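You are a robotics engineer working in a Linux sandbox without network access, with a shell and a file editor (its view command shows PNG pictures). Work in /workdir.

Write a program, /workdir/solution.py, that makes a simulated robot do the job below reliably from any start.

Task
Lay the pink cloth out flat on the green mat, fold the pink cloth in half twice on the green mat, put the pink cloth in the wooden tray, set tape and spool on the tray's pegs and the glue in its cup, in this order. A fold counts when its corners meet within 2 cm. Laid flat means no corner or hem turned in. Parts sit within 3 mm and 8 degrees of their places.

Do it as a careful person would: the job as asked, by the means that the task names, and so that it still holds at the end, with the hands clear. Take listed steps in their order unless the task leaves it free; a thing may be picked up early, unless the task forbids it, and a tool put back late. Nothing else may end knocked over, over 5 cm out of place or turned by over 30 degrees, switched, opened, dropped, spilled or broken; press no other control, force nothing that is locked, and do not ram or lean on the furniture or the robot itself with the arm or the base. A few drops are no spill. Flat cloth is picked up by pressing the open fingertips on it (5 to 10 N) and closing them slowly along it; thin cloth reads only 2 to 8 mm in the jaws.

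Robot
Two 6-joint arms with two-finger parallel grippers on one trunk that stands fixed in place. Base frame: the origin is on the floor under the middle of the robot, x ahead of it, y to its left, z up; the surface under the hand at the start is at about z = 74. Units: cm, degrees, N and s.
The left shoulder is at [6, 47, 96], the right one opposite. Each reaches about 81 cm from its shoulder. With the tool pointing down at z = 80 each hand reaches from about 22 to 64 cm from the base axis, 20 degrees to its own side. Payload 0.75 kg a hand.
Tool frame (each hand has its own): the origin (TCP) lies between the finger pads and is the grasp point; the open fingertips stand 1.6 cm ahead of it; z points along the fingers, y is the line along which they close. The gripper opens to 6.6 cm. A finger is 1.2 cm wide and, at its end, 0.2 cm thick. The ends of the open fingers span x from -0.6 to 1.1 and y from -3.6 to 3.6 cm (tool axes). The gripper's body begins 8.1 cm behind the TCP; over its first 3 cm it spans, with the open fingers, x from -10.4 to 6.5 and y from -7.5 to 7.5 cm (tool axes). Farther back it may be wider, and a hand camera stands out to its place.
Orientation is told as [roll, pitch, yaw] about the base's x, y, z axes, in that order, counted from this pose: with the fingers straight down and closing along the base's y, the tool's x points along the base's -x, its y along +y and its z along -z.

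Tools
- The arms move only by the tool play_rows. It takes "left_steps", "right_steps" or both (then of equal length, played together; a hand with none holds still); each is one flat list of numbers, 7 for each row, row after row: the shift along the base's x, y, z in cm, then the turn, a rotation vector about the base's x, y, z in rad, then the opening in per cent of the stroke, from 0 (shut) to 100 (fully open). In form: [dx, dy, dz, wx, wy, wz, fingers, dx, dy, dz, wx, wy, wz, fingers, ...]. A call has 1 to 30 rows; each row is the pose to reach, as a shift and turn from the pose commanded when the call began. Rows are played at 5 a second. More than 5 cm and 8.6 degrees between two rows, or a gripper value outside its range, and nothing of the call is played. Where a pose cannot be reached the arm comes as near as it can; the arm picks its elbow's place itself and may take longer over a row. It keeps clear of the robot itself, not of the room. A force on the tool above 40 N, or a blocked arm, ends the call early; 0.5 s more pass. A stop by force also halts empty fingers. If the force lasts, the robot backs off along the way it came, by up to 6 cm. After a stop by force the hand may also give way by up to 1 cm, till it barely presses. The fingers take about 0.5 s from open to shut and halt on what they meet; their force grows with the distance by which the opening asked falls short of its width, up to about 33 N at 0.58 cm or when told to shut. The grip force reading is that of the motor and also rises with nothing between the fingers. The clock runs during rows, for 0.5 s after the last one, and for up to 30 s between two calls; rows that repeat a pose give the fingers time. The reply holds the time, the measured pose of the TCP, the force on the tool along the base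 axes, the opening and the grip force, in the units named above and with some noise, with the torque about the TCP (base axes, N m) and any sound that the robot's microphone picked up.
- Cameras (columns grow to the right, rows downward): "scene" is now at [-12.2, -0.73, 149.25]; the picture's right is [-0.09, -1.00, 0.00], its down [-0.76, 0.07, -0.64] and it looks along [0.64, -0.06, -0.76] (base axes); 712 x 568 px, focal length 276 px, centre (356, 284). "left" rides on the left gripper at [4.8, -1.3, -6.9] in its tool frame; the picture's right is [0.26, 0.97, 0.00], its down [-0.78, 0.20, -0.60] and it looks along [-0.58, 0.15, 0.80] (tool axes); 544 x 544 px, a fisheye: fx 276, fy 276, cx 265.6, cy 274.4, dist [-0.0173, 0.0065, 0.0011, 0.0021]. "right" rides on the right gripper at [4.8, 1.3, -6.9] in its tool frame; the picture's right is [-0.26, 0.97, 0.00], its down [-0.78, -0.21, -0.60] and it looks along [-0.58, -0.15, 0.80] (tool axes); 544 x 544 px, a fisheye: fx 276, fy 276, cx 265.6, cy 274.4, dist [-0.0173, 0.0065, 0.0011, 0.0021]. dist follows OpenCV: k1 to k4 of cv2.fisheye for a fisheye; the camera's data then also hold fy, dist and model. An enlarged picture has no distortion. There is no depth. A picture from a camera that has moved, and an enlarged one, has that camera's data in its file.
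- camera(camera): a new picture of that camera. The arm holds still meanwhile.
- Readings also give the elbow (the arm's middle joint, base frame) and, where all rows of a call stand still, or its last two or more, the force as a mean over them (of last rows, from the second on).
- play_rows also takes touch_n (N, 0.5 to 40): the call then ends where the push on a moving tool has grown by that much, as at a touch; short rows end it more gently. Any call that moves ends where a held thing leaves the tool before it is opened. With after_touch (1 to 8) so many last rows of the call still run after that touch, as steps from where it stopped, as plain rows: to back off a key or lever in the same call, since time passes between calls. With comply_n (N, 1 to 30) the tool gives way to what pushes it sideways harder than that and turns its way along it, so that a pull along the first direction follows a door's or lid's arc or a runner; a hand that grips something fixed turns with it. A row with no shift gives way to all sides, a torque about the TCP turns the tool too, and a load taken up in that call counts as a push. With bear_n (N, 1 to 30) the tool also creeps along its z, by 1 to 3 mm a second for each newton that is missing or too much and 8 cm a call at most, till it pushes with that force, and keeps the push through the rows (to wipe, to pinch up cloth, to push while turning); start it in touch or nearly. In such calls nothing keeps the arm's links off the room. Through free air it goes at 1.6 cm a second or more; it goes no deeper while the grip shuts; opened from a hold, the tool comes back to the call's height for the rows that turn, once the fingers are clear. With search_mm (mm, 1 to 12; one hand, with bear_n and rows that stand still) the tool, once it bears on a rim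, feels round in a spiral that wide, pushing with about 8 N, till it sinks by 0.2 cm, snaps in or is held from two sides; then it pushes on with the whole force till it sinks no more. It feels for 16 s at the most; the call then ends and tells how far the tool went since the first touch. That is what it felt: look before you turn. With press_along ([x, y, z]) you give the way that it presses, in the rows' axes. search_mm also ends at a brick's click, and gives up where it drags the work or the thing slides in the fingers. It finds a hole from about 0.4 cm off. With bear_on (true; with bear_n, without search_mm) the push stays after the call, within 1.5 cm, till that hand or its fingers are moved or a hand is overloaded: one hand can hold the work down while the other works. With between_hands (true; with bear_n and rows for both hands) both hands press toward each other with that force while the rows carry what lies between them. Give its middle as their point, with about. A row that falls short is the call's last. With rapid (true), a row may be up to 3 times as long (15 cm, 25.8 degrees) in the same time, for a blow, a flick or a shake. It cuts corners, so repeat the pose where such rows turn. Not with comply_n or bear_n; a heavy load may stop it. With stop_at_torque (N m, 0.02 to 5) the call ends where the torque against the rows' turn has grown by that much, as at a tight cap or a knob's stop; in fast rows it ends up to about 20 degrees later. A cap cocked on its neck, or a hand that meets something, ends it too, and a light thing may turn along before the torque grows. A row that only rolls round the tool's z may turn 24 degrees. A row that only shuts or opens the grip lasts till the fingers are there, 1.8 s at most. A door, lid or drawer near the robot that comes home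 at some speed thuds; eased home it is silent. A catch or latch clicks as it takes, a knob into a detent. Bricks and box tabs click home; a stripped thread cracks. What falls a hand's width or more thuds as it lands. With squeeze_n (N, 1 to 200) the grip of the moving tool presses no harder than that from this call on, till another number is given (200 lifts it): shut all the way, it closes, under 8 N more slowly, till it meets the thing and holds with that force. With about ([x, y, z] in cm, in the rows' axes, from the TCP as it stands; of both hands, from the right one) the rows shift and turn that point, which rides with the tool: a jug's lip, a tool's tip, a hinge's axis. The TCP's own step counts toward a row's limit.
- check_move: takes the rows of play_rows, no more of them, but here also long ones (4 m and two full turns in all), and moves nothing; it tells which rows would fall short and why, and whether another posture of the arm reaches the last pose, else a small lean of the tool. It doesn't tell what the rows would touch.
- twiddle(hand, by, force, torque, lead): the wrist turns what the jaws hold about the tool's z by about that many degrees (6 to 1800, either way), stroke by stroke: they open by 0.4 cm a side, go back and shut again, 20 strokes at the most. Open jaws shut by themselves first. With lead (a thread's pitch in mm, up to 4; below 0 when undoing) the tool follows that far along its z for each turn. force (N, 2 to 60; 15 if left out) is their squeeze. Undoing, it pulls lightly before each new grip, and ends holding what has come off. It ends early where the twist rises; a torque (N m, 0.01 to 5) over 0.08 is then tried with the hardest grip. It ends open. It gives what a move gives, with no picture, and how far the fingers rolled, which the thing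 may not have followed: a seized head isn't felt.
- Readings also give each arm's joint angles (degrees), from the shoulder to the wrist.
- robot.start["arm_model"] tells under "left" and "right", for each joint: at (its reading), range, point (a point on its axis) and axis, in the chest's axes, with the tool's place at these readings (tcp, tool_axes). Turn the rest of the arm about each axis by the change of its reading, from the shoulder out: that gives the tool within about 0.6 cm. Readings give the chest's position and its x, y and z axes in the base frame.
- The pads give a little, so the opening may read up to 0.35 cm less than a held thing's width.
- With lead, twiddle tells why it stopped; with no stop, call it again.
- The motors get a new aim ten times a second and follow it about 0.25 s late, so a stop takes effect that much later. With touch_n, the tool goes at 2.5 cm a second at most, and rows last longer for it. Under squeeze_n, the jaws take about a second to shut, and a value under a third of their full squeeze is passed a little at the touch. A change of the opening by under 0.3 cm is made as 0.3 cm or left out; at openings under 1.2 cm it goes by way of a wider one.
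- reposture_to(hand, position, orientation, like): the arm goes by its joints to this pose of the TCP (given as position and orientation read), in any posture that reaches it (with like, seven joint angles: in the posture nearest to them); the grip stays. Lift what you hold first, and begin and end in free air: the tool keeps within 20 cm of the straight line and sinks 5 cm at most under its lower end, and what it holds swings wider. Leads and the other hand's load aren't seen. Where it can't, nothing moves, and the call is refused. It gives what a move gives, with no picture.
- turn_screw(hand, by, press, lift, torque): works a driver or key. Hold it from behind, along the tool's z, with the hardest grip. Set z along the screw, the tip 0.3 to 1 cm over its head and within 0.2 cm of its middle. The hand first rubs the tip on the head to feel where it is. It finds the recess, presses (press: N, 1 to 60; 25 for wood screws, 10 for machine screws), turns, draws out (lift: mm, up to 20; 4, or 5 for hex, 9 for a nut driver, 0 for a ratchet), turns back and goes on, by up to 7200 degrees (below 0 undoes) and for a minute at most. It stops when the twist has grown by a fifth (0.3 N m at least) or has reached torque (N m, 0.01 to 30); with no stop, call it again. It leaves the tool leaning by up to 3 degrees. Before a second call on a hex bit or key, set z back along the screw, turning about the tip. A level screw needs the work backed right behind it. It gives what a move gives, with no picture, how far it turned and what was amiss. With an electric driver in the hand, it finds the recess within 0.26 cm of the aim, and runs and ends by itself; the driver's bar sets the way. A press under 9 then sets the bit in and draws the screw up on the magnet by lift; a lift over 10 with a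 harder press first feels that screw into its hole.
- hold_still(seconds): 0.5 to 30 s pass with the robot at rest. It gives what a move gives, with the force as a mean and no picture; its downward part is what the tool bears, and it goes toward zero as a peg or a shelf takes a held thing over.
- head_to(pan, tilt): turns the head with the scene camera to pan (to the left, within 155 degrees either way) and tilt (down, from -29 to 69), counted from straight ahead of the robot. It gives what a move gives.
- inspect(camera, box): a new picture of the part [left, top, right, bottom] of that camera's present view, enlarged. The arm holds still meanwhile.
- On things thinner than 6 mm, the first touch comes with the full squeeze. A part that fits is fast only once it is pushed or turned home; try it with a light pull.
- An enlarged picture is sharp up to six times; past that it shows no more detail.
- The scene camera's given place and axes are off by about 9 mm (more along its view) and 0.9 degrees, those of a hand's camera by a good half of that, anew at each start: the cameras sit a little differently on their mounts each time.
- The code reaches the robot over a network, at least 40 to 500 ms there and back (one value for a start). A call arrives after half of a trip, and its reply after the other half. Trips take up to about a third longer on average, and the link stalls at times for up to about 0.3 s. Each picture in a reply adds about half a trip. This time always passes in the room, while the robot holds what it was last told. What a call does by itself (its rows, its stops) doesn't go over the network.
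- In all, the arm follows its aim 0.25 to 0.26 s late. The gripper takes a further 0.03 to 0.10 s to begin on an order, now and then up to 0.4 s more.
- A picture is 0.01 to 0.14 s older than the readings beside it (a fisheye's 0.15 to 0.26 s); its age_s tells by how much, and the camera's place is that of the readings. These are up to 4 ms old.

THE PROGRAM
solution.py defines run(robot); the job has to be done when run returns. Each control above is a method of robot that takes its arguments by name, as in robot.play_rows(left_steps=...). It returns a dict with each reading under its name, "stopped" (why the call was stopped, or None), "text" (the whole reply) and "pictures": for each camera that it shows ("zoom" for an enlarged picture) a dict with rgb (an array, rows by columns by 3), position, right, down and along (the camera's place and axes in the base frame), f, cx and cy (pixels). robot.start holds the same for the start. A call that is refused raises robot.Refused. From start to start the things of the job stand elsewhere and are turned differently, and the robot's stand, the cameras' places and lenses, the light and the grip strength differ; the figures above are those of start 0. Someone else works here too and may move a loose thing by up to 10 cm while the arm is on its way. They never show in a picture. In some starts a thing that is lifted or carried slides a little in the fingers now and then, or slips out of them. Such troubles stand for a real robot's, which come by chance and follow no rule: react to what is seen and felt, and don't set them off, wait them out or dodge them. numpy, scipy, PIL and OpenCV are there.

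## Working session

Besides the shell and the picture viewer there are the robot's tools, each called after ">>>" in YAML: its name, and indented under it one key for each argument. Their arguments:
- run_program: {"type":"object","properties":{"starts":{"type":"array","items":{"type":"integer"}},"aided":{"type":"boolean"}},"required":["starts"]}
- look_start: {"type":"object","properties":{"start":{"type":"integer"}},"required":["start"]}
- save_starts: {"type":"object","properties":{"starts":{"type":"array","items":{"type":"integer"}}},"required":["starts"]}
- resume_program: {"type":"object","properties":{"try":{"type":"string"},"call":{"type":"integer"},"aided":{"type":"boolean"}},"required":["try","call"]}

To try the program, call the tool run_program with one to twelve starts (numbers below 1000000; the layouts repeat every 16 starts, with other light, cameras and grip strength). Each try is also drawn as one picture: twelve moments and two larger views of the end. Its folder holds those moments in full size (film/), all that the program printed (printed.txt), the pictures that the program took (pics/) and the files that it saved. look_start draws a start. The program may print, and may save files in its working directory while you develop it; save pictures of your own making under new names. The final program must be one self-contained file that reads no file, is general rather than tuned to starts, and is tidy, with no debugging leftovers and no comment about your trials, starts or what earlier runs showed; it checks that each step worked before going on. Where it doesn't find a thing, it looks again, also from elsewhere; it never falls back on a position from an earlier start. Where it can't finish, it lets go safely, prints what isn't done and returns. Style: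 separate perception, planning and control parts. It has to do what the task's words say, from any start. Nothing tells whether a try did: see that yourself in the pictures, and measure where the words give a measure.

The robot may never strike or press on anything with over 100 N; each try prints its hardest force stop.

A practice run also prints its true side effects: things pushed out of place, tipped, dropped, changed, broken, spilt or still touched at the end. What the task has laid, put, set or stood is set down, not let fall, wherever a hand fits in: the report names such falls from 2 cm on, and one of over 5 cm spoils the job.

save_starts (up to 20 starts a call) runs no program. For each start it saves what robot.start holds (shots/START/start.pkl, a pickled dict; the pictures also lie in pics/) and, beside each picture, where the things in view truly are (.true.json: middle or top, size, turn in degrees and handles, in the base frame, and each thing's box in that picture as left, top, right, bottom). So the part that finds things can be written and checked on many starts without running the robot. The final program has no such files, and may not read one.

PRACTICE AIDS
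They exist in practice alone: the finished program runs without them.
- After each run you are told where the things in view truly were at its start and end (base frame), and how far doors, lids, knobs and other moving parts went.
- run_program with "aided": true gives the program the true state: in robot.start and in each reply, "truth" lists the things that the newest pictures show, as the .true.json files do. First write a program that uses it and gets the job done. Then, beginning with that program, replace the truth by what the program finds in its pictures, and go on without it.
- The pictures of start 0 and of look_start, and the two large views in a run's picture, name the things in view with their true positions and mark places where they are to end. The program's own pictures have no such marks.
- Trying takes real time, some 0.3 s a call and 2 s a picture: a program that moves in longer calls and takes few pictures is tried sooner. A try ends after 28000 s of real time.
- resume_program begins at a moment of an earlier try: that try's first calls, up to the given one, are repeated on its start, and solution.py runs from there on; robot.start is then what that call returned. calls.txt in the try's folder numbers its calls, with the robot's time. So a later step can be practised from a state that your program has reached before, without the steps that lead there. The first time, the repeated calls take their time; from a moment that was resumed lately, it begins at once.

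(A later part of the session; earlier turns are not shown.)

```bash
cd /workdir; cat src/60_control.py
```

```text
# ======================================================================== control

class Rig:
    """Moves the hands in true coordinates and takes calibrated pictures."""

    def __init__(self, robot):
        self.robot, self.reply = robot, robot.start
        self.arms = {side: Arm(side, robot.start) for side in SIDES}
        self.lag = {side: np.zeros(6) for side in SIDES}
        self.opening = {side: STROKE for side in SIDES}
        self.empty = {side: 0.0 for side in SIDES}
        self.aim = {}
        for side, arm in self.arms.items():
            p, R = arm.read_pose(robot.start)
            self.aim[side] = Place(p + R @ TIPS, bearing(-R[:, 0]))
        self.scene = self.given_scene = View(robot.start["pictures"]["scene"])
        self.mat = None

    # ---- readings

    def joints(self, side):
        arm = self.arms[side]
        return arm.inverse(*arm.read_pose(self.reply))

    def pose(self, side):
        return self.arms[side].true_pose(self.joints(side))

    def place(self, side):
        return self.aim[side]._replace(p=self.tips(side))

    def tips(self, side):
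        p, R = self.pose(side)
        return p + R @ TIPS

    def width(self, side):
        return self.reply[side + "_width"]

    # ---- pictures

    def scene_view(self, points):
        """An enlarged picture of the scene camera that shows these points."""
        pixels = self.scene.pixels(points)
        size = np.array(self.scene.rgb.shape[1::-1])
        box = np.r_[np.clip(pixels.min(0), 0, size - 20), np.clip(pixels.max(0), 20, size)]
        reply = self.robot.inspect(camera="scene", box=[int(v) for v in box])
        return View(reply["pictures"]["zoom"]).posed(self.scene.p, self.scene.R)

    def table_view(self, centre, half, height=5.0):
        half = np.broadcast_to(half, 2)
        return self.scene_view([at(centre[:2] + half * [i, j], z) for i in (-1, 1) for j in (-1, 1)
                                for z in (TABLE_Z, TABLE_Z + height)])

    def hand_view(self, side, learn=False):
        """A hand camera's picture; with learn, the mat in it also refines the arm's model."""
        arm = self.arms[side]
        view = View(self.robot.camera(camera=side)["pictures"][side])
        if learn:
            guess = arm.corrected(view)
            located = locate_on_mat(guess, self.mat)
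            if located and (len(arm.sightings) < 3 or norm(located.p - guess.p) < 1.0):
                if len(arm.tip_rays) < 5 and self.width(side) > STROKE - 0.1:
                    arm.learn_fingertips(view)
                arm.learn(view, located)
        return arm.corrected(view)

    # ---- motion

    def _leg(self, starts, ends, speed):
        """Joint readings for the rows of one straight leg, the same number for each hand."""
        spins = {s: [self.arms[s].spin(e.p, e.heading) for e in (starts[s], ends[s])] for s in ends}
        size = max(max(norm(ends[s].p - starts[s].p), abs(spins[s][1] - spins[s][0]) / 3,
                       norm(np.subtract(ends[s][2:], starts[s][2:])) / 3) for s in ends)
        shares = np.linspace(0.0, 1.0, 2 + int(size / 1.5))
        tracks, effort = {}, np.full(len(shares) - 1, 1e-6)
        for side, end in ends.items():
            arm, start, track = self.arms[side], starts[side], []
            for u in shares:
                p = start.p + u * (end.p - start.p)
                heading = arm.azimuth(p) + np.interp(u, (0, 1), spins[side])
                lean = start[2:] + u * np.subtract(end[2:], start[2:])
                track.append(arm.joints_for(Place(p, heading, *lean)))
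            tracks[side] = np.unwrap(track, axis=0)
            p, R = arm.forward(tracks[side])
            turns = np.linalg.norm(turn_vector(R[1:] @ R[:-1].transpose(0, 2, 1)), axis=1)
            effort = np.max([effort, np.linalg.norm(np.diff(p, axis=0), axis=1) / speed, np.degrees(turns) / 6.8], 0)
        run = np.r_[0.0, np.cumsum(effort)]
        marks = np.linspace(0.0, run[-1], math.ceil(run[-1]) + 1)
        return {s: np.array([np.interp(marks, run, joint) for joint in t.T]).T for s, t in tracks.items()}

    def _commands(self, side, track):
        """Commanded joints for a track, led ahead of it by each joint's friction band."""
        now = self.joints(side)
        fade = np.clip(1.0 - np.arange(len(track)) / min(len(track) - 1, 6), 0.0, 1.0)[:, None]
        track = track + fade * (now - track[0])
        lags, anchor = [self.lag[side]], now.copy()
        for q in track[1:]:
            moves = np.abs(q - anchor) > 0.001
            lags.append(np.where(moves, np.sign(q - anchor) * Arm.FRICTION, lags[-1]))
            anchor[moves] = q[moves]
        self.lag[side] = lags[-1]
        return track + np.array(lags)

    def follow(self, paths, speed=3.6, settle=0, opening=None, may_stop=False, **options):
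        """Moves one or both hands through lists of places; speed is in cm a row."""
        starts, legs = {side: self.place(side) for side in paths}, []
        for ends in zip(*paths.values()):
            ends = dict(zip(paths, ends))
            legs.append(self._leg(starts, ends, speed))
            starts = ends
        poses = {}
        for side in paths:
            track = np.vstack([legs[0][side][:1]] + [leg[side][1:] for leg in legs])
            poses[side] = self._commands(side, track)
            self.aim[side] = starts[side]
            if opening is not None:
                self.opening[side] = opening
        while self._too_long(poses).any():
            gaps = np.nonzero(self._too_long(poses))[0]
            poses = {s: np.insert(q, gaps + 1, (q[gaps] + q[gaps + 1]) / 2, 0) for s, q in poses.items()}
        poses = {s: self.arms[s].forward(np.vstack([q] + [q[-1:]] * settle)) for s, q in poses.items()}
        count = len(next(iter(poses.values()))[0]) - 1
        bounds = np.linspace(0, count, math.ceil(count / 30) + 1).round().astype(int)
        for first, last in zip(bounds[:-1], bounds[1:]):
            rows = {side: np.c_[p[first + 1:last + 1] - p[first], turn_vector(R[first + 1:last + 1] @ R[first].T),
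                                np.full(last - first, self.opening[side])] for side, (p, R) in poses.items()}
            stopped = self.play(rows, **options)
            if stopped:
                for side in paths:
                    self.lag[side] = np.zeros(6)
                    self.aim[side] = self.place(side)._replace(heading=bearing(self.pose(side)[1][:, 1]) - 90.0)
                if may_stop:
                    return stopped
                raise Trouble(stopped)
        return None

    def _too_long(self, commands):
        long = False
        for side, q in commands.items():
            p, R = self.arms[side].forward(q)
            turns = np.linalg.norm(turn_vector(R[1:] @ R[:-1].transpose(0, 2, 1)), axis=1)
            long = long | (np.linalg.norm(np.diff(p, axis=0), axis=1) > 4.9) | (np.degrees(turns) > 8.4)
        return long

    def play(self, rows, **options):
        """Plays rows whose last column is the opening in cm; returns why it stopped, if it did."""
        scale = [1, 1, 1, 1, 1, 1, 100.0 / STROKE]
        steps = {side + "_steps": [round(float(v), 5) for v in (np.asarray(r) * scale).ravel()]
                 for side, r in rows.items()}
        self.reply = self.robot.play_rows(**steps, **options)
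        return self.reply["stopped"]

    def go(self, side, *places, **options):
        return self.follow({side: places}, **options)

    def reach(self, side, place, tolerance, tries=3, speed=2.0):
        """Goes to a place and corrects until the hand is there."""
        for _ in range(tries):
            if norm(self.tips(side) - place.p) < tolerance:
                break
            self.go(side, place, settle=1, speed=speed)

    def fingers(self, sides, *openings, **options):
        """Works the fingers through these openings while the hands stand still."""
        for side in sides:
            self.opening[side] = openings[-1]
        return self.play({side: [[0, 0, 0, 0, 0, 0, w] for w in openings] for side in sides}, **options)

    def rest_place(self, side):
        p = at(self.arms[side].shoulder[:2] + 27.0 * toward(-SIGN[side] * 8.0), 102.0)
        return Place(p, self.arms[side].azimuth(p))

    def park(self, *sides):
        """Lifts open hands and takes them out of the scene camera's way."""
        raised = {s: self.place(s).at_height(max(self.tips(s)[2], 86.0)) for s in sides}
        self.follow({s: [raised[s], self.rest_place(s)] for s in sides})

    def look_closely(self, spots):
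        """Pictures of the hand cameras, each from where it sees its spot clear of the fingers."""
        paths = {}
        for side, spot in spots.items():
            above = spot.moved(self.arms[side].rotation(spot.moved(9.0 * UP)) @ [-3.5, 0.0, -9.5])
            now = self.place(side)
            level = max(above.p[2], TABLE_Z + 12.0)
            paths[side] = [now.at_height(max(now.p[2], level)), above.at_height(level + 1.0), above]
        self.follow(paths, opening=STROKE, settle=2)
        return {side: self.hand_view(side, learn=True) for side in spots}

    def clear_of_fingers(self, side, view, points):
        """Which points a hand's camera sees well, on its own side of the fingertips."""
        p, R = self.pose(side)
        normal = np.cross(R[:, 1], p + R @ [TIP_CORNER_X + 0.4, 0.0, TIP_AHEAD] - view.p)
        rays = points - view.p
        ahead = rays @ view.R[:, 2] / np.linalg.norm(rays, axis=-1)
        return (rays @ normal * (normal @ R[:, 0]) > 0) & (ahead > math.cos(0.92))

    def press(self, slides, force, opening):
        """Presses the fingertips on the table; then the hands slide along it while the fingers go to this opening."""
        rows = {}
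        for side, slide in slides.items():
            steps = 2 if max(map(norm, slides.values())) < 0.1 else 7
            shares = np.r_[np.zeros(12), np.linspace(0.0, 1.0, steps + 1)[1:], np.ones(2 if steps > 2 else 0)]
            widths = self.opening[side] + shares * (opening - self.opening[side])
            rows[side] = np.c_[np.outer(shares, slide), np.zeros((len(shares), 4)), widths]
            self.opening[side] = opening
        return self.play(rows, bear_n=force, press_along=[0, 0, -1])

    def pinch(self, pinches, force=6.0):
        """Presses the open fingertips on the cloth and shuts them along it."""
        above = {}
        for side, pinch in pinches.items():
            radial = pinch.middle - self.arms[side].shoulder[:2]
            drift = unit(radial) * np.interp(norm(radial), (30.0, 48.0), (0.0, 0.55))
            above[side] = pinch.place.moved(at(-drift, 0.6))
        self.follow({s: [p.moved(4.0 * UP), p] for s, p in above.items()}, speed=2.0, settle=1,
                    opening=max(pinch.width for pinch in pinches.values()))
        for side, place in above.items():
            self.reach(side, place, 0.4, tries=1)
        self.press({side: pinch.slide for side, pinch in pinches.items()}, force, 0.0)

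    def holds(self, side):
        return self.opening[side] == 0.0 and self.width(side) > self.empty[side] + 0.105

    # ---- calibration

    def calibrate(self):
        """Ties the scene camera and both arms to the mat, whose lines give true poses."""
        self.follow({side: [self.rest_place(side)] for side in SIDES}, opening=0.0, settle=3)
        self.empty = {side: self.width(side) for side in SIDES}
        self.scene = self.given_scene = View(self.robot.camera(camera="scene")["pictures"]["scene"])
        mat = find_mat(self.scene)
        if mat is None:
            raise Trouble("the mat is not in view")
        view = self.table_view(mat.origin, MAT_HALF + 4.0, 0.0)
        mat = find_mat(view) or mat
        fit = fit_grid(view, mat.yaw, rough=False)
        if fit is not None:
            R, phase, height = fit
            view = view.posed(at(view.p, MAT_Z + height), turn("z", mat.yaw) @ R)
            mat = mat._replace(origin=(find_mat(view) or mat).origin)
            mat = mat._replace(origin=mat.to_base(wrap(mat.to_local(view.p) - phase, 2.0)))
            self.scene = self.scene.posed(view.p, view.R)
        self.mat = mat
        near = ((-15, 16, 86, 0), (-14, 17, 82, 55), (6, 17, 83, -10), (-3, 4, 84, -35))
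        turns = {"left": (0, 1, 2, 3), "right": (3, 2, 1, 0)}
        for step in range(4):
            paths = {}
            for side in SIDES:
                x, y, z, spin = near[turns[side][step]]
                p = at(mat.to_base([x, SIGN[side] * y]), z)
                paths[side] = [Place(p, self.arms[side].azimuth(p) + SIGN[side] * spin)]
            self.follow(paths, opening=STROKE, settle=2)
            for side in SIDES:
                self.hand_view(side, learn=True)
        if min(len(arm.sightings) for arm in self.arms.values()) < 2:
            raise Trouble("the hand cameras do not see the mat")
```

```bash
cd /workdir; cat src/70_spread.py; cat dev/harness.py dev/hooks.py dev/build.sh
```

```text
# ======================================================================== the job: cloth

class ClothHands:
    """Finds the cloth, pinches it up and lets go of it."""

    def __init__(self, rig):
        self.rig = rig
        self.grips = {}

    def holding(self):
        return [side for side in self.grips if self.rig.holds(side)]

    def look(self):
        for half in ((27.0, 48.0), (40.0, 75.0)):
            outline = find_cloth(self.rig.table_view(np.array([47.0, 12.0]), half), (47.0, 5.0), 60.0)
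            if outline is not None:
                return outline
            self.rig.park(*[side for side in SIDES if side not in self.holding()])
        raise Trouble("the cloth is not in view")

    def release(self, *sides, park=True):
        for side in sides:
            self.grips.pop(side, None)
        if sides:
            self.rig.fingers(sides, PINCH_WIDTH)
            if park:
                self.rig.park(*sides)

    def put_down(self):
        """Lowers whatever the hands still hold, and lets go of it."""
        rig, held = self.rig, self.holding()
        if held:
            rig.follow({side: [rig.place(side).at_height(MAT_Z + 4.0)] for side in held}, may_stop=True)
        self.release(*SIDES)

    def confirm(self, outline, corners, pinches):
        """The corners as the hands' own cameras see them; a corner that is not there is left out."""
        rig, found = self.rig, {}
        views = rig.look_closely({s: pinches[s].place._replace(p=at(c.xy + c.inward, MAT_Z))
                                  for s, c in corners.items()})
        for side, corner in corners.items():
            close = refine_cloth(outline, views[side], lambda p: rig.clear_of_fingers(side, views[side], p))
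            if close is None:
                continue
            options = close.corners(160.0)
            if corner.angle > 125.0:
                options.append(close.farthest(lambda p: -np.linalg.norm(p - corner.xy, axis=1)))
            options = [c for c in options if norm(c.xy - corner.xy) < 4.0 and c.inward @ corner.inward > 0.6]
            if options:
                found[side] = min(options, key=lambda c: norm(c.xy - corner.xy) + c.angle / 20.0)
        return found

    def take(self, outline, corners, plan):
        """Pinches up these corners, one a hand, as plan(side, corner) says; tells whether all are held."""
        rig = self.rig
        pinches = {side: plan(side, corner) for side, corner in corners.items()}
        if not all(pinches.values()):
            return False
        found = self.confirm(outline, corners, pinches)
        if len(found) < len(corners):
            return False
        pinches = {side: plan(side, found[side]) or pinches[side] for side in corners}
        rig.pinch(pinches)
        rig.follow({side: [rig.place(side).moved(2.5 * UP)] for side in pinches}, speed=1.5, may_stop=True)
        self.grips.update(pinches)
        return all(rig.holds(side) for side in pinches)


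class Pair:
    """Two grips on the cloth, which move like the ends of one bar so that the cloth is never twisted."""

    def __init__(self, rig, outline):
        self.rig = rig
        left, right = (rig.tips(side)[:2] for side in SIDES)
        self.middle, self.way, self.span = (left + right) / 2, bearing(left - right), norm(left - right)
        self.headings = {side: rig.aim[side].heading - self.way for side in SIDES}
        self.trails_ahead = cross2(left - right, outline.points.mean(0) - right) < 0

    def places(self, middle, z, way=None):
        way = 90.0 + self.rig.mat.yaw if way is None else way
        return {side: self.rig.arms[side].allowed(
            Place(at(middle + SIGN[side] * toward(way) * self.span / 2, z), self.headings[side] + way))
            for side in SIDES}

    def follow(self, *steps, **options):
        self.rig.follow({side: [step[side] for step in steps] for side in SIDES}, **options)

    def hang(self, middle, z):
        """Lifts the cloth clear of the table and turns the bar square to the mat."""
        turning = wrap(90.0 + self.rig.mat.yaw - self.way)
        steps = [self.places(self.middle + u * (middle - self.middle), np.interp(u, (0, 1), (MAT_Z + 12.0, z)),
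                             self.way + u * turning) for u in (0.35, 0.7, 1.0)]
        self.follow({side: self.rig.place(side).moved(7.0 * UP) for side in SIDES}, *steps, settle=1)

    def stretch(self, most):
        """Draws the hands apart until the cloth between them is taut, or this long."""
        rig = self.rig
        for side in 3 * SIDES:
            before = self.span
            if before > most - 1.0:
                break
            rig.fingers([side], *[0.0] * 10, bear_n=2.0, press_along=[0, SIGN[side], 0])
            self.span = norm(rig.tips("left") - rig.tips("right"))
            if self.span - before < 1.2:
                self.span -= 0.8
                break
        self.span = min(self.span, most)

    def lay(self, start, top, end):
        """Lowers the hanging cloth along a slope, so that it trails behind the hands."""
        back = unit(start - end)
        self.follow(self.places(start, top), settle=4)
        low = self.places(end, MAT_Z + 1.0)
        for side, place in low.items():
            low[side] = place._replace(tilt=self.rig.arms[side].level_tilt(place.p + 2.0 * UP, place.heading) or 0.0)
        self.follow(self.places(end + 7.0 * back, MAT_Z + 4.0),
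                    {side: place.moved(at(3.0 * back, 0.5)) for side, place in low.items()}, low, speed=2.5)


class Spreader(ClothHands):
    """Opens the cloth out by hanging it from corners and laying it down as a trail."""
    HANG_Z = MAT_Z + CLOTH + 3.0
    HEM_SPAN = 26.0              # between two hands that have each gathered a corner

    def __init__(self, rig):
        super().__init__(rig)
        self.misses = 0
        self.trails = 0
        self.cover = 0.0         # before the last lay from a hem

    def run(self):
        self.rig.park(*SIDES)
        for _ in range(40):
            try:
                held = self.holding()
                if len(held) == 1:
                    self.open_from_corner(held[0])
                elif held:
                    self.put_down()
                elif self.lies_flat_or_work_on():
                    return
            except Trouble as trouble:
                print("spreading:", trouble)
                if len(self.holding()) == 1:
                    self.release(OTHER[self.holding()[0]])
                else:
                    self.put_down()
        raise Trouble("the cloth does not lie flat")

    def take_one_of(self, side, outline, corners, styles):
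        """Tries the corner and the style whose turn it is; after a miss the hand is taken away."""
        arm = self.rig.arms[side]
        options = [(c, s) for c in corners for s in styles if plan_pinch(arm, c, s)]
        if options:
            corner, swings = options[self.misses % len(options)]
            if self.take(outline, {side: corner}, lambda _, c: plan_pinch(arm, c, swings)):
                self.misses = 0
                return True
        self.misses += 1
        self.release(side)
        return False

    def lies_flat_or_work_on(self):
        rig, outline = self.rig, self.look()
        sheet = Sheet(outline, rig.mat)
        if sheet.is_flat():
            return True
        hems = share_hems(outline, rig.arms)
        if hems and self.misses < 3 and (sheet.cover > self.cover + 0.04 or sheet.cover > 0.8):
            self.lay_from_hem(outline, hems[self.misses // 2 % len(hems)], sheet.cover)
        else:
            self.cover, self.trails = 0.0, 0
            corners = heap_corners(outline)
            side = "left" if corners[0].xy[1] > 0 else "right"
            self.take_one_of(side, outline, corners, [ALONG_HEMS])
        return False

    def trail(self, side):
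        """Hangs the cloth from one hand and lays it down behind that hand."""
        rig, sign = self.rig, SIGN[side]
        top, low = np.array([27.0, -sign * 13.0, 121.0]), np.array([62.0, sign * 20.0, MAT_Z + 3.0])
        heading = bearing(top - low) + self.grips[side].swing
        top, low = (rig.arms[side].allowed(Place(p, heading)) for p in (top, low))
        rig.go(side, rig.place(side).at_height(max(rig.tips(side)[2], 100.0)), top, settle=3)
        rig.go(side, low.moved(at(3.0 * unit((top.p - low.p)[:2]), 0.5)), low, speed=3.0)
        self.trails += 1

    def open_from_corner(self, keeper):
        """From one grip: a short trail passes its tip to the other hand, a long one leads to a whole hem."""
        rig, picker = self.rig, OTHER[keeper]
        self.trail(keeper)
        outline, grip = self.look(), rig.tips(keeper)[:2]
        tip = outline.farthest(lambda p: np.linalg.norm(p - grip, axis=1))
        if outline.depth(grip) < -12.0:
            self.release(keeper)
        elif norm(tip.xy - grip) < (CLOTH + 2.5, CLOTH - 1.0, CLOTH - 5.0)[min(self.trails, 3) - 1]:
            self.release(keeper)
            self.take_one_of(picker, outline, [tip], [ALONG_HEMS, ACROSS_EDGE])
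        else:
            outline = self.join(picker, outline, lambda o: shoulders(o, grip, SIGN[keeper]), [ACROSS_EDGE])
            self.lay_from_side(keeper, Pair(rig, outline))

    def join(self, picker, outline, find, styles):
        """The free hand takes one of the corners that find picks; returns the outline it was taken from."""
        self.misses = 0
        while not self.take_one_of(picker, outline, find(outline), styles):
            if self.misses > 2:
                self.release(*SIDES)
                raise Trouble("the second hand found no hold")
            outline = self.look()
        return outline

    def lay_from_side(self, keeper, pair):
        """Lays the cloth from a corner and a point on a far hem, which bares the corner next to the held one."""
        rig, picker = self.rig, OTHER[keeper]
        if pair.trails_ahead:
            return self.lay_flat(pair)
        y = 1.5 + SIGN[keeper] * (14.5 - pair.span / 2)
        pair.hang(np.array([30.0, y]), self.HANG_Z)
        pair.lay(np.array([26.0, y]), self.HANG_Z, np.array([64.0, y]))
        outline, grip, other = self.look(), rig.tips(keeper)[:2], rig.tips(picker)[:2]
        if any(ends["left"].xy[0] + ends["right"].xy[0] < 2 * (grip[0] - 22.0) and outline.area > 0.6 * CLOTH ** 2
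               for ends in share_hems(outline, rig.arms)):
            return self.release(*SIDES)
        self.release(picker, park=False)
        outline = self.join(picker, outline, lambda o: trailing_corners(o, grip, other), [ALONG_HEMS, ACROSS_EDGE])
        return self.lay_flat(Pair(rig, outline))

    def lay_from_hem(self, outline, ends, cover):
        rig = self.rig
        chord = ends["left"].xy - ends["right"].xy
        give = np.clip((norm(chord) - 30.0) / 2, 0.0, 2.0) * unit(chord)

        def plan(side, corner):
            pinch = plan_pinch(rig.arms[side], corner)
            return pinch and pinch._replace(slide=-SIGN[side] * give)

        if self.take(outline, ends, plan):
            self.misses, self.cover = 0, cover
            self.lay_flat(Pair(rig, outline))
        else:
            self.misses += 1
            rig.follow({side: [rig.place(side).at_height(MAT_Z + 1.0)] for side in SIDES}, may_stop=True)
            self.release(*SIDES)

    def lay_flat(self, pair):
        """Lays the cloth from one whole hem onto its place, and strokes the gathered corners out."""
        rig = self.rig
        middle, trail = spread_middle(rig.mat), toward(rig.mat.yaw + (0.0 if pair.trails_ahead else 180.0))
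        pair.hang(middle, self.HANG_Z)
        pair.stretch(self.HEM_SPAN)
        end = middle - trail * (CLOTH / 2 - 5.0)
        start = end + trail * 38.0
        pair.lay(np.array([max(start[0], 25.0), start[1]]), self.HANG_Z, end)
        rig.press({side: 2.4 * (SIGN[side] * toward(90.0 + rig.mat.yaw) - trail) for side in SIDES}, 3.0, PINCH_WIDTH)
        self.release(*SIDES)


# ======================================================================== dev harness
import time as _time, pickle as _pickle, traceback as _tb, os as _os, glob as _glob
np.set_printoptions(precision=1, suppress=True, linewidth=250)
_log = open("log.txt", "a")
_T0 = _time.time()
_S = {"t": 0.0, "n": 0, "call": 0, "pic": 0}
_print = print
_START = _os.getcwd().split("start")[-1]
def print(*a):
    _log.write("[%d %.0fs] " % (_S["call"], _S["t"]) + " ".join("%.2f" % x if isinstance(x, float) else str(x) for x in a) + "\n"); _log.flush()
class _Robot:
    def __init__(s, r): s._r = r; s.start = r.start; s.Refused = r.Refused
    def __getattr__(s, n):
        f = getattr(s._r, n)
        def g(**k):
            r = f(**k); _S["call"] += 1; _S["t"] = r.get("t", _S["t"])
            if r.get("stopped"): print("   STOP", r["stopped"])
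            if n == "play_rows":
                x = [l for l in r["text"].split("\n") if not l.startswith(("left", "right", "chest", "head", "t:", "stop"))]
                if x: print("   TEXT", x)
            if r.get("pictures"):
                _S["truth"] = r.get("truth") or []
            return r
        return g
def _truth(name):
    x = [t for t in _S.get("truth", []) if t["name"] == name]
    return x[-1] if x else None
def _save(name, rgb):
    _S["n"] += 1; n = "d%03d_%s.jpg" % (_S["n"], name); cv2.imwrite(n, np.ascontiguousarray(rgb[..., ::-1]), [1, 88]); return n
def _wrap(owner, name, after=None, before=None):
    if not (name in owner if isinstance(owner, dict) else hasattr(owner, name)): return
    f = owner[name] if isinstance(owner, dict) else getattr(owner, name)
    def g(*a, **k):
        if before: before(*a, **k)
        r = f(*a, **k)
        if after: after(r, *a, **k)
        return r
    if isinstance(owner, dict): owner[name] = g
    else: setattr(owner, name, g)
def _dump(rig, path="state.pkl"):
    _pickle.dump(dict(arms={s: a.__dict__ for s, a in rig.arms.items()}, mat=tuple(rig.mat), scene=rig.scene.__dict__, shift=_S.get("shift", 0), empty=getattr(rig, "empty", None)), open(path, "wb"))
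def _restore(robot, run):
    d = _pickle.load(open("/workdir/runs/%s_start%s/state.pkl" % (run, _START), "rb"))
    rig = Rig.__new__(Rig); rig.robot = robot; rig.reply = robot.hold_still(seconds=0.5); rig.arms = {}
    for s in SIDES:
        rig.arms[s] = Arm.__new__(Arm); rig.arms[s].__dict__.update(d["arms"][s])
    rig.mat = Frame(*d["mat"]); rig.scene = View.__new__(View); rig.scene.__dict__.update(d["scene"]); _S["shift"] = d["shift"]
    rig.empty = d.get("empty") or {s: 0.0 for s in SIDES}
    rig.lag = {s: np.zeros(6) for s in SIDES}; rig.opening = {s: rig.width(s) if rig.width(s) > 1.0 else 0.0 for s in SIDES}; rig.aim = {}
    for s in SIDES:
        rig.opening[s] = min(rig.opening[s], STROKE); p, R = rig.pose(s); rig.aim[s] = Place(p, bearing(R[:, 1]) - 90.0)
    _S["rig"] = rig
    return rig
def _draw(o, view, centre, hand):
    top = TopView(view, centre, 14, MAT_Z + .3, .07) if hand else TopView(view, o.middle if o else centre, 30, MAT_Z + .3, .15)
    im = top.rgb.copy()
    if o:
        cv2.polylines(im, [top.to_pixels(o.points).round().astype(np.int32)], True, (255, 255, 255), 1)
        for c in o.corners():
            cv2.line(im, *[tuple(top.to_pixels(p).round().astype(int).tolist()) for p in (c.xy, c.xy + 1.5 * c.inward)], (0, 0, 255), 1)
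    t = _truth("pink cloth")
    if t:
        for i, c in enumerate(t["own_corners"]):
            u = top.to_pixels(np.array(c[:2]) + _S.get("shift", 0)).round().astype(int).tolist(); cv2.circle(im, u, 4, (255, 255, 0), 1); cv2.putText(im, str(i), (u[0] + 5, u[1]), 0, .4, (255, 255, 0))
    name = _save("hand" if hand else "scene", im); _S["ims"] = (_S.get("ims", []) + [(top, im, name)])[-3:]; _S["name"] = name
    if not hand: print("  look", name, o and "cover %.2f" % (o.area / CLOTH ** 2), t and t["own_corners"], t and t["lies_open"])
_wrap(globals(), "find_cloth", lambda o, view, centre, *a, **k: _draw(o, view, centre, view.lens is not None))
_wrap(globals(), "refine_cloth", lambda o, old, view, *a, **k: _draw(o, view, view.on_level(np.array([272., 150.]), MAT_Z), True))
def _pinch_before(rig, pinches, *a, **k):
    for top, im, name in _S.get("ims", [])[-len(pinches) - 1:]:
        for pinch in pinches.values():
            for c in pinch.contacts(): cv2.circle(im, top.to_pixels(c).round().astype(int).tolist(), 3, (0, 255, 255), -1)
        cv2.imwrite(name, np.ascontiguousarray(im[..., ::-1]))
def _pinch_after(r, rig, pinches, *a, **k):
    for side, pinch in pinches.items():
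        p, R = rig.pose(side)
        print("  pinch", side, pinch.middle, "head %.0f tilt %.0f" % pinch.place[1:3], "swing", pinch.swing, "err", rig.tips(side) - pinch.place.p, "roll %.1f" % math.degrees(R[2, 1]), "w", rig.width(side), "F", rig.reply[side + "_wrist_force"])
_wrap(Rig, "pinch", _pinch_after, _pinch_before)
def _cal_after(r, rig):
    t = _truth("green mat"); _S["rig"] = rig
    if t: _S["shift"] = rig.mat.origin - t["top"][:2]
    print("calibrated", rig.mat, _S.get("shift"), [len(a.sightings) for a in rig.arms.values()], getattr(rig, "empty", None)); _dump(rig)
_wrap(Rig, "calibrate", _cal_after)
if _os.path.exists("/workdir/dev/hooks.py"): exec(open("/workdir/dev/hooks.py").read())
_run = run
def run(robot):
    try: _run(_Robot(robot))
    except Exception: print(_tb.format_exc()); _print("EXC", _tb.format_exc()[-200:])
    if "rig" in _S: _dump(_S["rig"])
    print("real time %.0f" % (_time.time() - _T0))
_wrap(ClothHands, "take", lambda r, w, o, corners, *a, **k: print("  take", [(s, c.xy, round(c.angle)) for s, c in corners.items()], "->", r, [w.rig.width(s) for s in SIDES]))
def _fingers_after(r, rig, sides, *o, **k):
    if "bear_n" in k: print("   pull", sides, "span %.1f" % norm(rig.tips("left") - rig.tips("right")), [rig.reply[s + "_wrist_force"] for s in SIDES], [rig.width(s) for s in SIDES])
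_wrap(Rig, "fingers", _fingers_after)
for _n in ("open_from_corner", "lay_from_side", "lay_from_hem", "lay_flat"): _wrap(Spreader, _n, None, lambda w, *a, _n=_n: print(_n.upper(), [x if isinstance(x, str) else ("span %.1f way %.0f" % (x.span, x.way), x.trails_ahead) for x in a if isinstance(x, (str, Pair))], [w.rig.width(s) for s in SIDES]))
_wrap(Sheet, "is_flat", lambda r, s: print("  flat?", r, "cover %.3f" % s.cover, "sides", s.sides, "diag", s.diagonals, "dents", s.dents, "margin %.1f" % s.margin, "hems", [round(float(h.doubt), 1) for h in find_hems(s.outline)]))
def _time_limit(*a, **k):
    if _S["t"] > _S.get("limit", 340): raise SystemError("time")
for _n in ("open_from_corner", "lay_from_hem"): _wrap(Spreader, _n, None, _time_limit)
#!/bin/bash
cd /workdir; cat src/*.py dev/$1.py dev/harness.py > solution.py; python3 -m py_compile solution.py; python3 -m pyflakes solution.py 2>/dev/null | head
```

```bash
cd /workdir; cat dev/r4.py; cat dev/r3.py; cat dev/queue
```

```text
def edge_pinch(arm, point, inward, width=6.0, off=0.6, side=None):
    """Across an edge; the inner finger stays where it is."""
    opts = []
    for rank, swing in enumerate(ACROSS_EDGE):
        c = toward(bearing(inward) + swing - np.sign(swing) * 90.0)
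        outer = point - inward * off
        p = pinch_at(arm, outer + c * width / 2, bearing(inward) + swing, swing, width)
        if p: opts.append((5.0 * rank + abs(p.place.tilt) + 0.2 * abs(arm.spin(point, p.place.heading)), rank, p._replace(slide=c * width / 2)))
    return min(opts)[2] if opts else None

def fold_path(w, targets, apex, roll=0.0, z=1.0):
    rig = w.rig; paths = {}
    for s, (xy, heading) in targets.items():
        a = rig.place(s); way = unit(a.p[:2] - xy)
        r = roll * np.sign(way @ toward(heading + 90)) if abs(way @ toward(heading + 90)) > .8 else 0.0
        t = roll * np.sign(way @ toward(heading)) if abs(way @ toward(heading)) > .8 else 0.0
        paths[s] = [Place(at(a.p[:2] + u * (xy - a.p[:2]), MAT_Z + z + h * apex), a.heading + u * wrap(heading - a.heading), a.tilt * (1 - u) + u * t, u * r) for u, h in ((0.15, 0.5), (0.4, 1.0), (0.6, 1.0), (0.85, 0.45), (1.0, 0.0))]
    rig.follow(paths, speed=2.0, settle=2)

def both(rig, *shifts, **k):
    rig.follow({s: [rig.place(s).moved(x) for x in shifts] for s in SIDES}, **k)

def fold1(w, kind, inset=1.8, width=6.0):
    rig = w.rig; o = w.look(); sh = Sheet(o, rig.mat); fl, nl, nr, fr = sh.corners
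    far = {"left": fl, "right": fr}; near = {"left": nl, "right": nr}
    down = unit(nl.xy + nr.xy - fl.xy - fr.xy); left = unit(fl.xy - fr.xy); L = width - 0.6
    if kind in "BC":
        ok = w.take(o, near, lambda s, c: edge_pinch(rig.arms[s], c.xy - SIGN[s] * left * inset, -down, width))
    else:
        ok = w.take(o, far, lambda s, c: edge_pinch(rig.arms[s], c.xy - SIGN[s] * left * inset, down, width))
    if not ok: return
    if kind == "B":
        pair = Pair(rig, o); y = pair.middle[1]; x0 = 28.0
        pair.hang(np.array([x0, y]), MAT_Z + 33.0); print("span", pair.span)
        pair.follow(pair.places(np.array([x0 - 3, y]), MAT_Z + 32.0), settle=4)
        pair.follow(pair.places(np.array([x0 + 26, y]), MAT_Z + 9.0), speed=2.0)
        o = w.look(); sh = Sheet(o, rig.mat); near = {"left": sh.corners[1], "right": sh.corners[2]}
        mid = (near["left"].xy + near["right"].xy) / 2; way = bearing(near["left"].xy - near["right"].xy); down = toward(way + 90); q = mid - down * L
        pair.follow(pair.places(q - down * 11, MAT_Z + 10.0, way), pair.places(q - down * 3, MAT_Z + 4.0, way), pair.places(q, MAT_Z + 1.0, way), speed=2.0, settle=1)
        w.look()
        rig.press({s: down * width / 2 for s in SIDES}, 3.0, width)
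        w.release(*SIDES); w.look(); return
    if kind == "C":
        fold_path(w, {s: (far[s].xy - SIGN[s] * left * inset + down * L, w.grips[s].place.heading) for s in SIDES}, 10.0, 0.0, z=1.5)
        w.look(); rig.fingers(SIDES, 4.0); w.look(); both(rig, at(-down * 2, 0.3), at(-down * 5, 1.0), speed=1.0)
        w.release(*SIDES); w.look(); return
    t = {s: (near[s].xy - SIGN[s] * left * inset - down * L, bearing(down) + 90 * np.sign(w.grips[s].swing)) for s in SIDES}
    fold_path(w, t, 10.0, 0.0, z=1.0); w.look()
    if kind == "A":
        rig.fingers(SIDES, 5.0); w.look()
        rig.follow({s: [Place(at(t[s][0] + down * d, MAT_Z + 0.6), t[s][1]) for d in (1, 8.5)] for s in SIDES}, speed=0.7); print([rig.tips(s) for s in SIDES]); w.look()
        both(rig, 5 * UP)
        spots = {s: Place(at(t[s][0] - down * 2.0, MAT_Z + 1.0), t[s][1]) for s in SIDES}
        rig.follow({s: [p.moved(4 * UP), p.moved(3 * UP), p] for s, p in spots.items()}, opening=0.3, speed=2.0, settle=1)
        rig.press({s: down * 3.3 for s in SIDES}, 2.0, 6.6)
    w.release(*SIDES); w.look()


def tilted(arm, middle, heading, tilt, swing, width):
    edge = turn("ZY", [heading, -tilt]) @ TOOL_DOWN @ [0.55 * np.clip(tilt / 6.0, -1.0, 1.0), 0.0, 0.0]
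    return Pinch(Place(at(middle, MAT_Z) - edge, heading, tilt), middle, width, swing)

def sheet(w):
    o = w.look(); fl, nl, nr, fr = Sheet(o, w.rig.mat).corners
    return o, {"left": fl, "right": fr}, {"left": nl, "right": nr}, unit(nl.xy + nr.xy - fl.xy - fr.xy), unit(fl.xy - fr.xy + nl.xy - nr.xy)

def inboard(w, inset=8.0, width=6.0, roll=0.0, z=1.5):
    rig = w.rig; o, far, near, down, left = sheet(w); L = width - 0.6
    ok = w.take(o, near, lambda s, c: tilted(rig.arms[s], c.xy - SIGN[s] * left * inset - down * (width / 2 - 0.6), bearing(-SIGN[s] * left), 24.0, 0, width)._replace(slide=-down * width / 2))
    if not ok: return
    paths = {}
    for s in SIDES:
        a = rig.place(s); xy = far[s].xy - SIGN[s] * left * inset + down * L
        paths[s] = [a._replace(p=at(a.p[:2] + u * (xy - a.p[:2]), MAT_Z + z + h * 10)) for u, h in ((0.15, 0.5), (0.4, 1.0), (0.6, 1.0), (0.85, 0.45), (1.0, 0.0))]
    rig.follow(paths, speed=2.0, settle=2)
    w.look(); rig.fingers(SIDES, 4.0); w.look(); both(rig, at(-down * 2, 0.3), at(-down * 5, 1.0), speed=1.0)
    w.release(*SIDES); w.look()

def diag_pinch(arm, corner, inward, width):
    return pinch_at(arm, corner.xy + inward * (width / 2 + 0.8), bearing(inward), 0.0, width)

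def layfold(w, width=5.0):
    rig = w.rig; o, far, near, down, left = sheet(w)
    ok = w.take(o, near, lambda s, c: diag_pinch(rig.arms[s], c, unit(-down - SIGN[s] * left), width))
    if not ok: return
    pair = Pair(rig, o); y = pair.middle[1]; x0 = 27.0; g = (width / 2 + 0.8) * 0.707
    pair.hang(np.array([x0, y]), MAT_Z + 38.0); print("span", pair.span); pair.stretch(30.0); print("span", pair.span)
    pair.follow(pair.places(np.array([x0 - 3, y]), MAT_Z + 37.0), settle=4)
    pair.follow(pair.places(np.array([x0 + 26, y]), MAT_Z + 11.0), speed=2.0)
    o, far, near, down, left = sheet(w)
    mid = (near["left"].xy + near["right"].xy) / 2; way = bearing(near["left"].xy - near["right"].xy); down = toward(way + 90); q = mid - down * g
    pair.follow(pair.places(q - down * 13, MAT_Z + 12.0, way), pair.places(q - down * 3, MAT_Z + 4.0, way), pair.places(q, MAT_Z + 0.8, way), speed=2.0, settle=1)
    w.look(); rig.fingers(SIDES, 3.0); both(rig, 5 * UP)
    w.release(*SIDES); w.look()

def twist(w, width=5.0):
    rig = w.rig; o, far, near, down, left = sheet(w)
    ok = w.take(o, near, lambda s, c: diag_pinch(rig.arms[s], c, unit(-down - SIGN[s] * left), width))
    if not ok: return
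    g = (width / 2 + 0.8) * 0.707; span = Pair(rig, o).span; mid = (far["left"].xy + far["right"].xy) / 2 + down * g
    fold_path(w, {s: (mid + SIGN[s] * left * span / 2, bearing(down - SIGN[s] * left)) for s in SIDES}, 13.0, 0.0, z=1.0)
    w.look(); rig.fingers(SIDES, 3.0); both(rig, 5 * UP)
    w.release(*SIDES); w.look()

def run(robot):
    q = open("/workdir/dev/queue").read().strip().split("\n"); open("/workdir/dev/queue", "w").write("\n".join(q[1:]))
    rig = _restore(robot, "009"); w = Spreader(rig); print(q[0]); eval(q[0])

def edge_pinch(arm, point, inward, width=6.0, off=0.6):
    """Across an edge; the inner finger stays where it is."""
    opts = []
    for rank, swing in enumerate(ACROSS_EDGE):
        c = toward(bearing(inward) + swing - np.sign(swing) * 90.0)
        inner = point + inward * (width * (c @ inward) - off)
        p = pinch_at(arm, inner - c * width / 2, bearing(inward) + swing, swing, width)
        if p: opts.append((5.0 * rank + abs(p.place.tilt) + 0.2 * abs(arm.spin(point, p.place.heading)), rank, p._replace(slide=c * width / 2)))
    return min(opts)[2] if opts else None

def fold_path(w, targets, apex, roll=0.0, back=None, z=1.0):
    rig = w.rig; paths = {}
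    for s, (xy, heading) in targets.items():
        a = rig.place(s); way = unit(a.p[:2] - xy)
        r = roll * np.sign(way @ toward(heading + 90)) if abs(way @ toward(heading + 90)) > .8 else 0.0
        t = roll * np.sign(way @ toward(heading)) if abs(way @ toward(heading)) > .8 else 0.0
        paths[s] = [Place(at(a.p[:2] + u * (xy - a.p[:2]), MAT_Z + z + h * apex), a.heading + u * wrap(heading - a.heading), a.tilt * (1 - u) + u * t, u * r) for u, h in ((0.15, 0.5), (0.4, 1.0), (0.6, 1.0), (0.85, 0.45), (1.0, 0.0))]
    rig.follow(paths, speed=2.0, settle=2)

def fold1(w, variant):
    rig = w.rig; o = w.look(); sh = Sheet(o, rig.mat); fl, nl, nr, fr = sh.corners
    far = {"left": fl, "right": fr}; near = {"left": nl, "right": nr}
    down = unit(nl.xy + nr.xy - fl.xy - fr.xy); left = unit(fl.xy - fr.xy)
    kind, width = variant[:2]
    def plan(s, c):
        inn = -SIGN[s] * left
        if kind == "X": return edge_pinch(rig.arms[s], c.xy + inn * 1.8, down, width)
        if kind == "Y":
            for h in (0, 180):
                p = pinch_at(rig.arms[s], c.xy + down * 1.3 + inn * (0.7 + width / 2), bearing(-down) + h, 0, width)
                if p: return p._replace(slide=inn * width / 2)
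    ok = w.take(o, far, plan); print("fold1", variant, ok)
    if not ok: w.put_down(); return
    t = {}
    for s in SIDES:
        g = w.grips[s]; inn = -SIGN[s] * left
        if kind == "X": t[s] = (near[s].xy + inn * 1.8 - down * (width - 0.6), bearing(down) + 90 * np.sign(g.swing))
        else: t[s] = (near[s].xy + inn * (0.7 + width) - down * 1.3, g.place.heading)
    fold_path(w, t, 10.0 if kind == "X" else 13.0, variant[2], z=1.0 + 2.0 * math.sin(math.radians(variant[2])) * (kind == "X"))
    w.look(); [_save("hv", rig.hand_view(s).rgb) for s in SIDES]
    if kind == "Y":
        rig.press({s: SIGN[s] * left * width / 2 for s in SIDES}, 2.0, width)
    else:
        rig.fingers(SIDES, 4.0)
        rig.follow({s: [rig.place(s).moved(at(down * 2.0, 0.3)), rig.place(s).moved(at(down * 5.0, 1.0))] for s in SIDES}, speed=1.0)
    w.release(*SIDES); w.look()

def fold2(w, variant):
    rig = w.rig; o = w.look(); sh = Sheet(o, rig.mat); fl, nl, nr, fr = sh.corners
    left = unit(fl.xy + nl.xy - fr.xy - nr.xy); width = 6.0
    a, b = (fr.xy + nr.xy) / 2, (fl.xy + nl.xy) / 2
    p = edge_pinch(rig.arms["right"], a, left, width); rig.pinch({"right": p}); w.grips["right"] = p
    rig.go("right", rig.place("right").moved(2.5 * UP), speed=1.5); print("fold2 width", rig.width("right"))
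    fold_path(w, {"right": (b - left * (width - 0.6), p.place.heading)}, 10.0, 0.0, z=1.5)
    w.look(); _save("hv", rig.hand_view("right").rgb)
    rig.fingers(["right"], 4.0)
    rig.go("right", rig.place("right").moved(at(left * 2.0, 0.3)), rig.place("right").moved(at(left * 5.0, 1.0)), speed=1.0)
    w.release("right"); w.look()

def run(robot):
    rig = Rig(robot); rig.calibrate(); w = Spreader(rig); w.run(); _dump(rig); print("FLAT")
    v = [("X", 6.0, 0), ("X", 5.2, 30), ("Y", 5.0, 20), ("X", 6.0, 30)][int(_START) // 2 % 4]
    fold1(w, v); fold2(w, v)
```

```bash
cd /workdir; sed -i 's|(width / 2 + 0.8)|(width / 2 + 1.2)|g' dev/r4.py; printf 'layfold(w,6.0)\ntwist(w,6.0)\n' > dev/queue; dev/build.sh r4; cat dev/brief.py; cat dev/mont.py
```

```text
import sys,re
for d in sys.argv[1:]:
    print('==',d)
    out=[]
    for l in open(d+'/log.txt'):
        l=l.strip()
        m=re.match(r'\[(\d+) (\d+)s\]\s+(.*)',l)
        if not m: continue
        c,t,x=m.groups()
        if x.startswith('look'):
            p=x.split(); out.append(f"{p[1][1:4]}:{p[-1]}")
        elif x.startswith('take'):
            out.append('take'+''.join(re.findall(r"\('(.)",x)).upper()+('+' if '-> True' in x else '-')+x[x.rfind('['):].replace(' ',''))
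        elif x.startswith(('OPEN','LAY')): out.append(f"\n  [{c} {t}] "+x.split()[0][:12]+' '+' '.join(re.findall(r"span [\d.]+ way -?\d+|True|False",x)))
        elif x.startswith('pull'): out.append('pull'+re.search(r'span ([\d.]+)',x).group(1))
        elif x.startswith(('STOP','spreading','fold','FLAT')): out.append('<'+x[:60]+'>')
    print(' '.join(out))
import sys
from PIL import Image, ImageDraw
def mont(files,out,cols=3,w=None):
    ims=[Image.open(f).convert('RGB') for f in files]
    if w: ims=[i.resize((w,int(i.height*w/i.width)),Image.LANCZOS) for i in ims]
    W=max(i.width for i in ims);H=max(i.height for i in ims)
    M=Image.new('RGB',(W*min(cols,len(ims)),H*((len(ims)+cols-1)//cols)))
    for k,(i,f) in enumerate(zip(ims,files)):
        ImageDraw.Draw(i).text((3,3),'/'.join(f.split('/')[-3:]).replace('pics/',''),fill=(255,255,0))
        M.paste(i,((k%cols)*W,(k//cols)*H))
    M.save(out)
if __name__=='__main__':
    mont(sys.argv[4:],sys.argv[1],int(sys.argv[2]),int(sys.argv[3]) or None)
```

>>> resume_program:
  try: "009_start7"
  call: 59
  aided: true

```text
start 7: the program ran to its end; ended at 185 s after 8 calls; force stops 0; side effects: kit cloth is still touched; picture: runs/016_start7/film.png
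truly, at the start (base frame, cm): pink cloth middle [47.5, 32.1, 76.5], its own corners [[36.7, 33.5, 74.3], [43.6, 27.7, 74.1], [43.6, 23.8, 74.6], [50.9, 37.3, 74.1]], 20% lying open; green mat top [49.0, -10.0, 74.2], turned -90.0 degrees; wooden tray top [56.0, -47.0, 74.5], turned -90.0 degrees; narrow green tape roll middle [29.9, -39.7, 74.8], turned -175.0 degrees; copper wire spool middle [30.6, -46.9, 76.0], turned 172.0 degrees; small white glue bottle middle [30.0, -54.9, 78.7], turned -167.0 degrees; wooden tray middle [51.5, -47.0, 75.7], turned -90.0 degrees
truly, at the end (base frame, cm): pink cloth middle [43.6, -6.2, 74.7], its own corners [[59.9, 12.4, 74.5], [58.9, -21.4, 74.3], [28.5, -22.1, 80.1], [24.6, 8.3, 74.3]], 90% lying open; green mat top [49.0, -10.0, 74.2], turned -90.0 degrees; wooden tray top [56.0, -47.0, 74.5], turned -90.0 degrees; narrow green tape roll middle [29.9, -39.7, 74.8], turned -175.0 degrees; copper wire spool middle [30.6, -46.9, 76.0], turned 172.0 degrees; small white glue bottle middle [30.0, -54.9, 78.7], turned -167.0 degrees; wooden tray middle [51.5, -47.0, 75.7], turned -90.0 degrees
```

>>> resume_program:
  try: "009_start7"
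  call: 59
  aided: true

```text
start 7: the program ran to its end; ended at 185 s after 8 calls; force stops 0; side effects: kit cloth is still touched; picture: runs/017_start7/film.png
truly, at the start (base frame, cm): pink cloth middle [47.5, 32.1, 76.5], its own corners [[36.7, 33.5, 74.3], [43.6, 27.7, 74.1], [43.6, 23.8, 74.6], [50.9, 37.3, 74.1]], 20% lying open; green mat top [49.0, -10.0, 74.2], turned -90.0 degrees; wooden tray top [56.0, -47.0, 74.5], turned -90.0 degrees; narrow green tape roll middle [29.9, -39.7, 74.8], turned -175.0 degrees; copper wire spool middle [30.6, -46.9, 76.0], turned 172.0 degrees; small white glue bottle middle [30.0, -54.9, 78.7], turned -167.0 degrees; wooden tray middle [51.5, -47.0, 75.7], turned -90.0 degrees
truly, at the end (base frame, cm): pink cloth middle [43.6, -6.2, 74.7], its own corners [[59.9, 12.4, 74.5], [58.9, -21.4, 74.3], [28.5, -22.1, 80.1], [24.6, 8.3, 74.3]], 90% lying open; green mat top [49.0, -10.0, 74.2], turned -90.0 degrees; wooden tray top [56.0, -47.0, 74.5], turned -90.0 degrees; narrow green tape roll middle [29.9, -39.7, 74.8], turned -175.0 degrees; copper wire spool middle [30.6, -46.9, 76.0], turned 172.0 degrees; small white glue bottle middle [30.0, -54.9, 78.7], turned -167.0 degrees; wooden tray middle [51.5, -47.0, 75.7], turned -90.0 degrees
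```

```bash
cd /workdir; cat runs/016_start7/log.txt; ls runs/016_start7 runs/016_start7/pics; python3 dev/mont.py /tmp/m.png 3 450 runs/016_start7/d*.jpg
```

```text
[1 163s] layfold(w,6.0)
[2 163s]   look d001_scene.jpg cover 0.97 [[62.1, 11.6, 74.7], [60.3, -21.9, 74.3], [27.6, -23.8, 74.7], [26.6, 10.9, 74.3]] 0.96
[7 183s]   pinch left [29.2  9.3] head -44 tilt 0 swing 0.00 err [0.2 0.4 0.1] roll -0.5 w 0.00 F [-0.5, 2.3, 8.8]
[7 183s]   pinch right [ 30.5 -18.9] head 46 tilt 0 swing 0.00 err [-0.1 -0.2  0.1] roll 0.2 w 0.23 F [-1.7, -3.1, 8.3]
[8 184s]   take [('left', array([26.2, 12.1]), 97), ('right', array([ 27.7, -21.9]), 84)] -> False [0.0, 0.23]
[8 184s] real time 50
runs/016_start7:
calls.txt
d001_scene.jpg
d002_hand.jpg
d003_hand.jpg
film
film.png
log.txt
pics
printed.txt
solution.py
state.pkl

runs/016_start7/pics:
081_zoom.json
081_zoom.png
083_zoom.json
083_zoom.png
085_left.json
085_left.png
086_right.json
086_right.png
```

View /tmp/m.png

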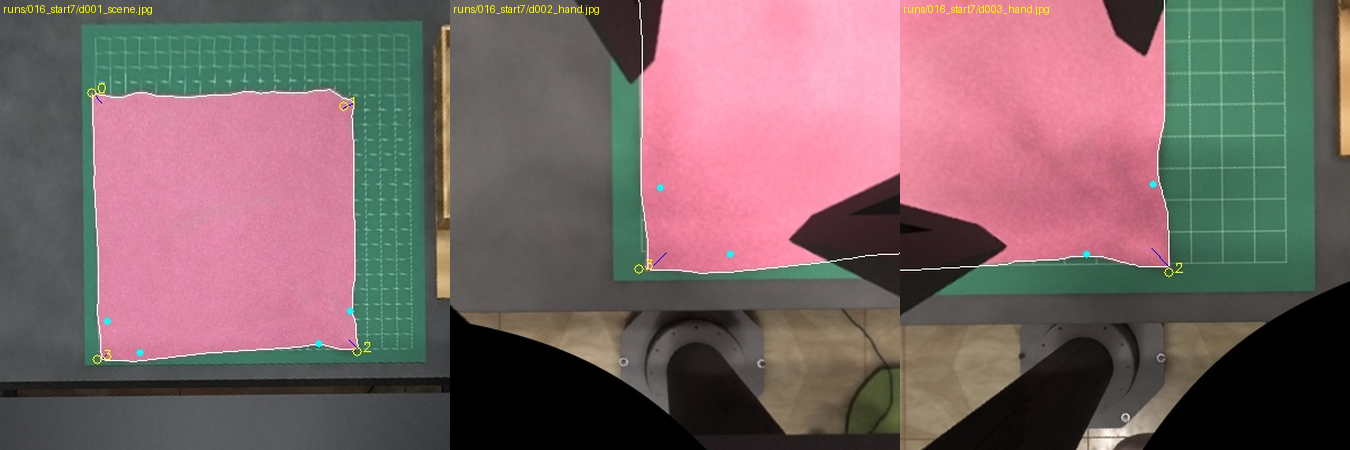

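```bash
cd /workdir; ls runs/010_start7 runs/011_start7 runs/012_start7 runs/013_start7 | head -80; ls runs/00[3-8]* -d
```

```text
runs/010_start7:
calls.txt
d001_scene.jpg
d002_hand.jpg
d003_hand.jpg
d004_scene.jpg
d005_scene.jpg
d006_scene.jpg
d007_scene.jpg
film
film.png
log.txt
pics
printed.txt
solution.py
state.pkl

runs/011_start7:
calls.txt
d001_scene.jpg
d002_hand.jpg
d003_hand.jpg
d004_scene.jpg
d005_scene.jpg
d006_scene.jpg
film
film.png
log.txt
pics
printed.txt
solution.py
state.pkl

runs/012_start7:
calls.txt
d001_scene.jpg
d002_hand.jpg
d003_hand.jpg
film
film.png
log.txt
pics
printed.txt
solution.py
state.pkl

runs/013_start7:
calls.txt
d001_scene.jpg
d002_hand.jpg
d003_hand.jpg
d004_scene.jpg
d005_scene.jpg
d006_scene.jpg
film
film.png
log.txt
pics
printed.txt
solution.py
state.pkl
runs/003_start0
runs/003_start1
runs/003_start2
runs/003_start4
runs/004_start3
runs/004_start5
runs/004_start8
runs/005_start3
runs/005_start5
runs/006_start0
runs/006_start1
runs/006_start2
runs/006_start3
runs/006_start4
runs/006_start5
runs/007_start3
runs/008_start0
runs/008_start1
runs/008_start2
runs/008_start3
runs/008_start4
runs/008_start5
runs/008_start6
runs/008_start7
```

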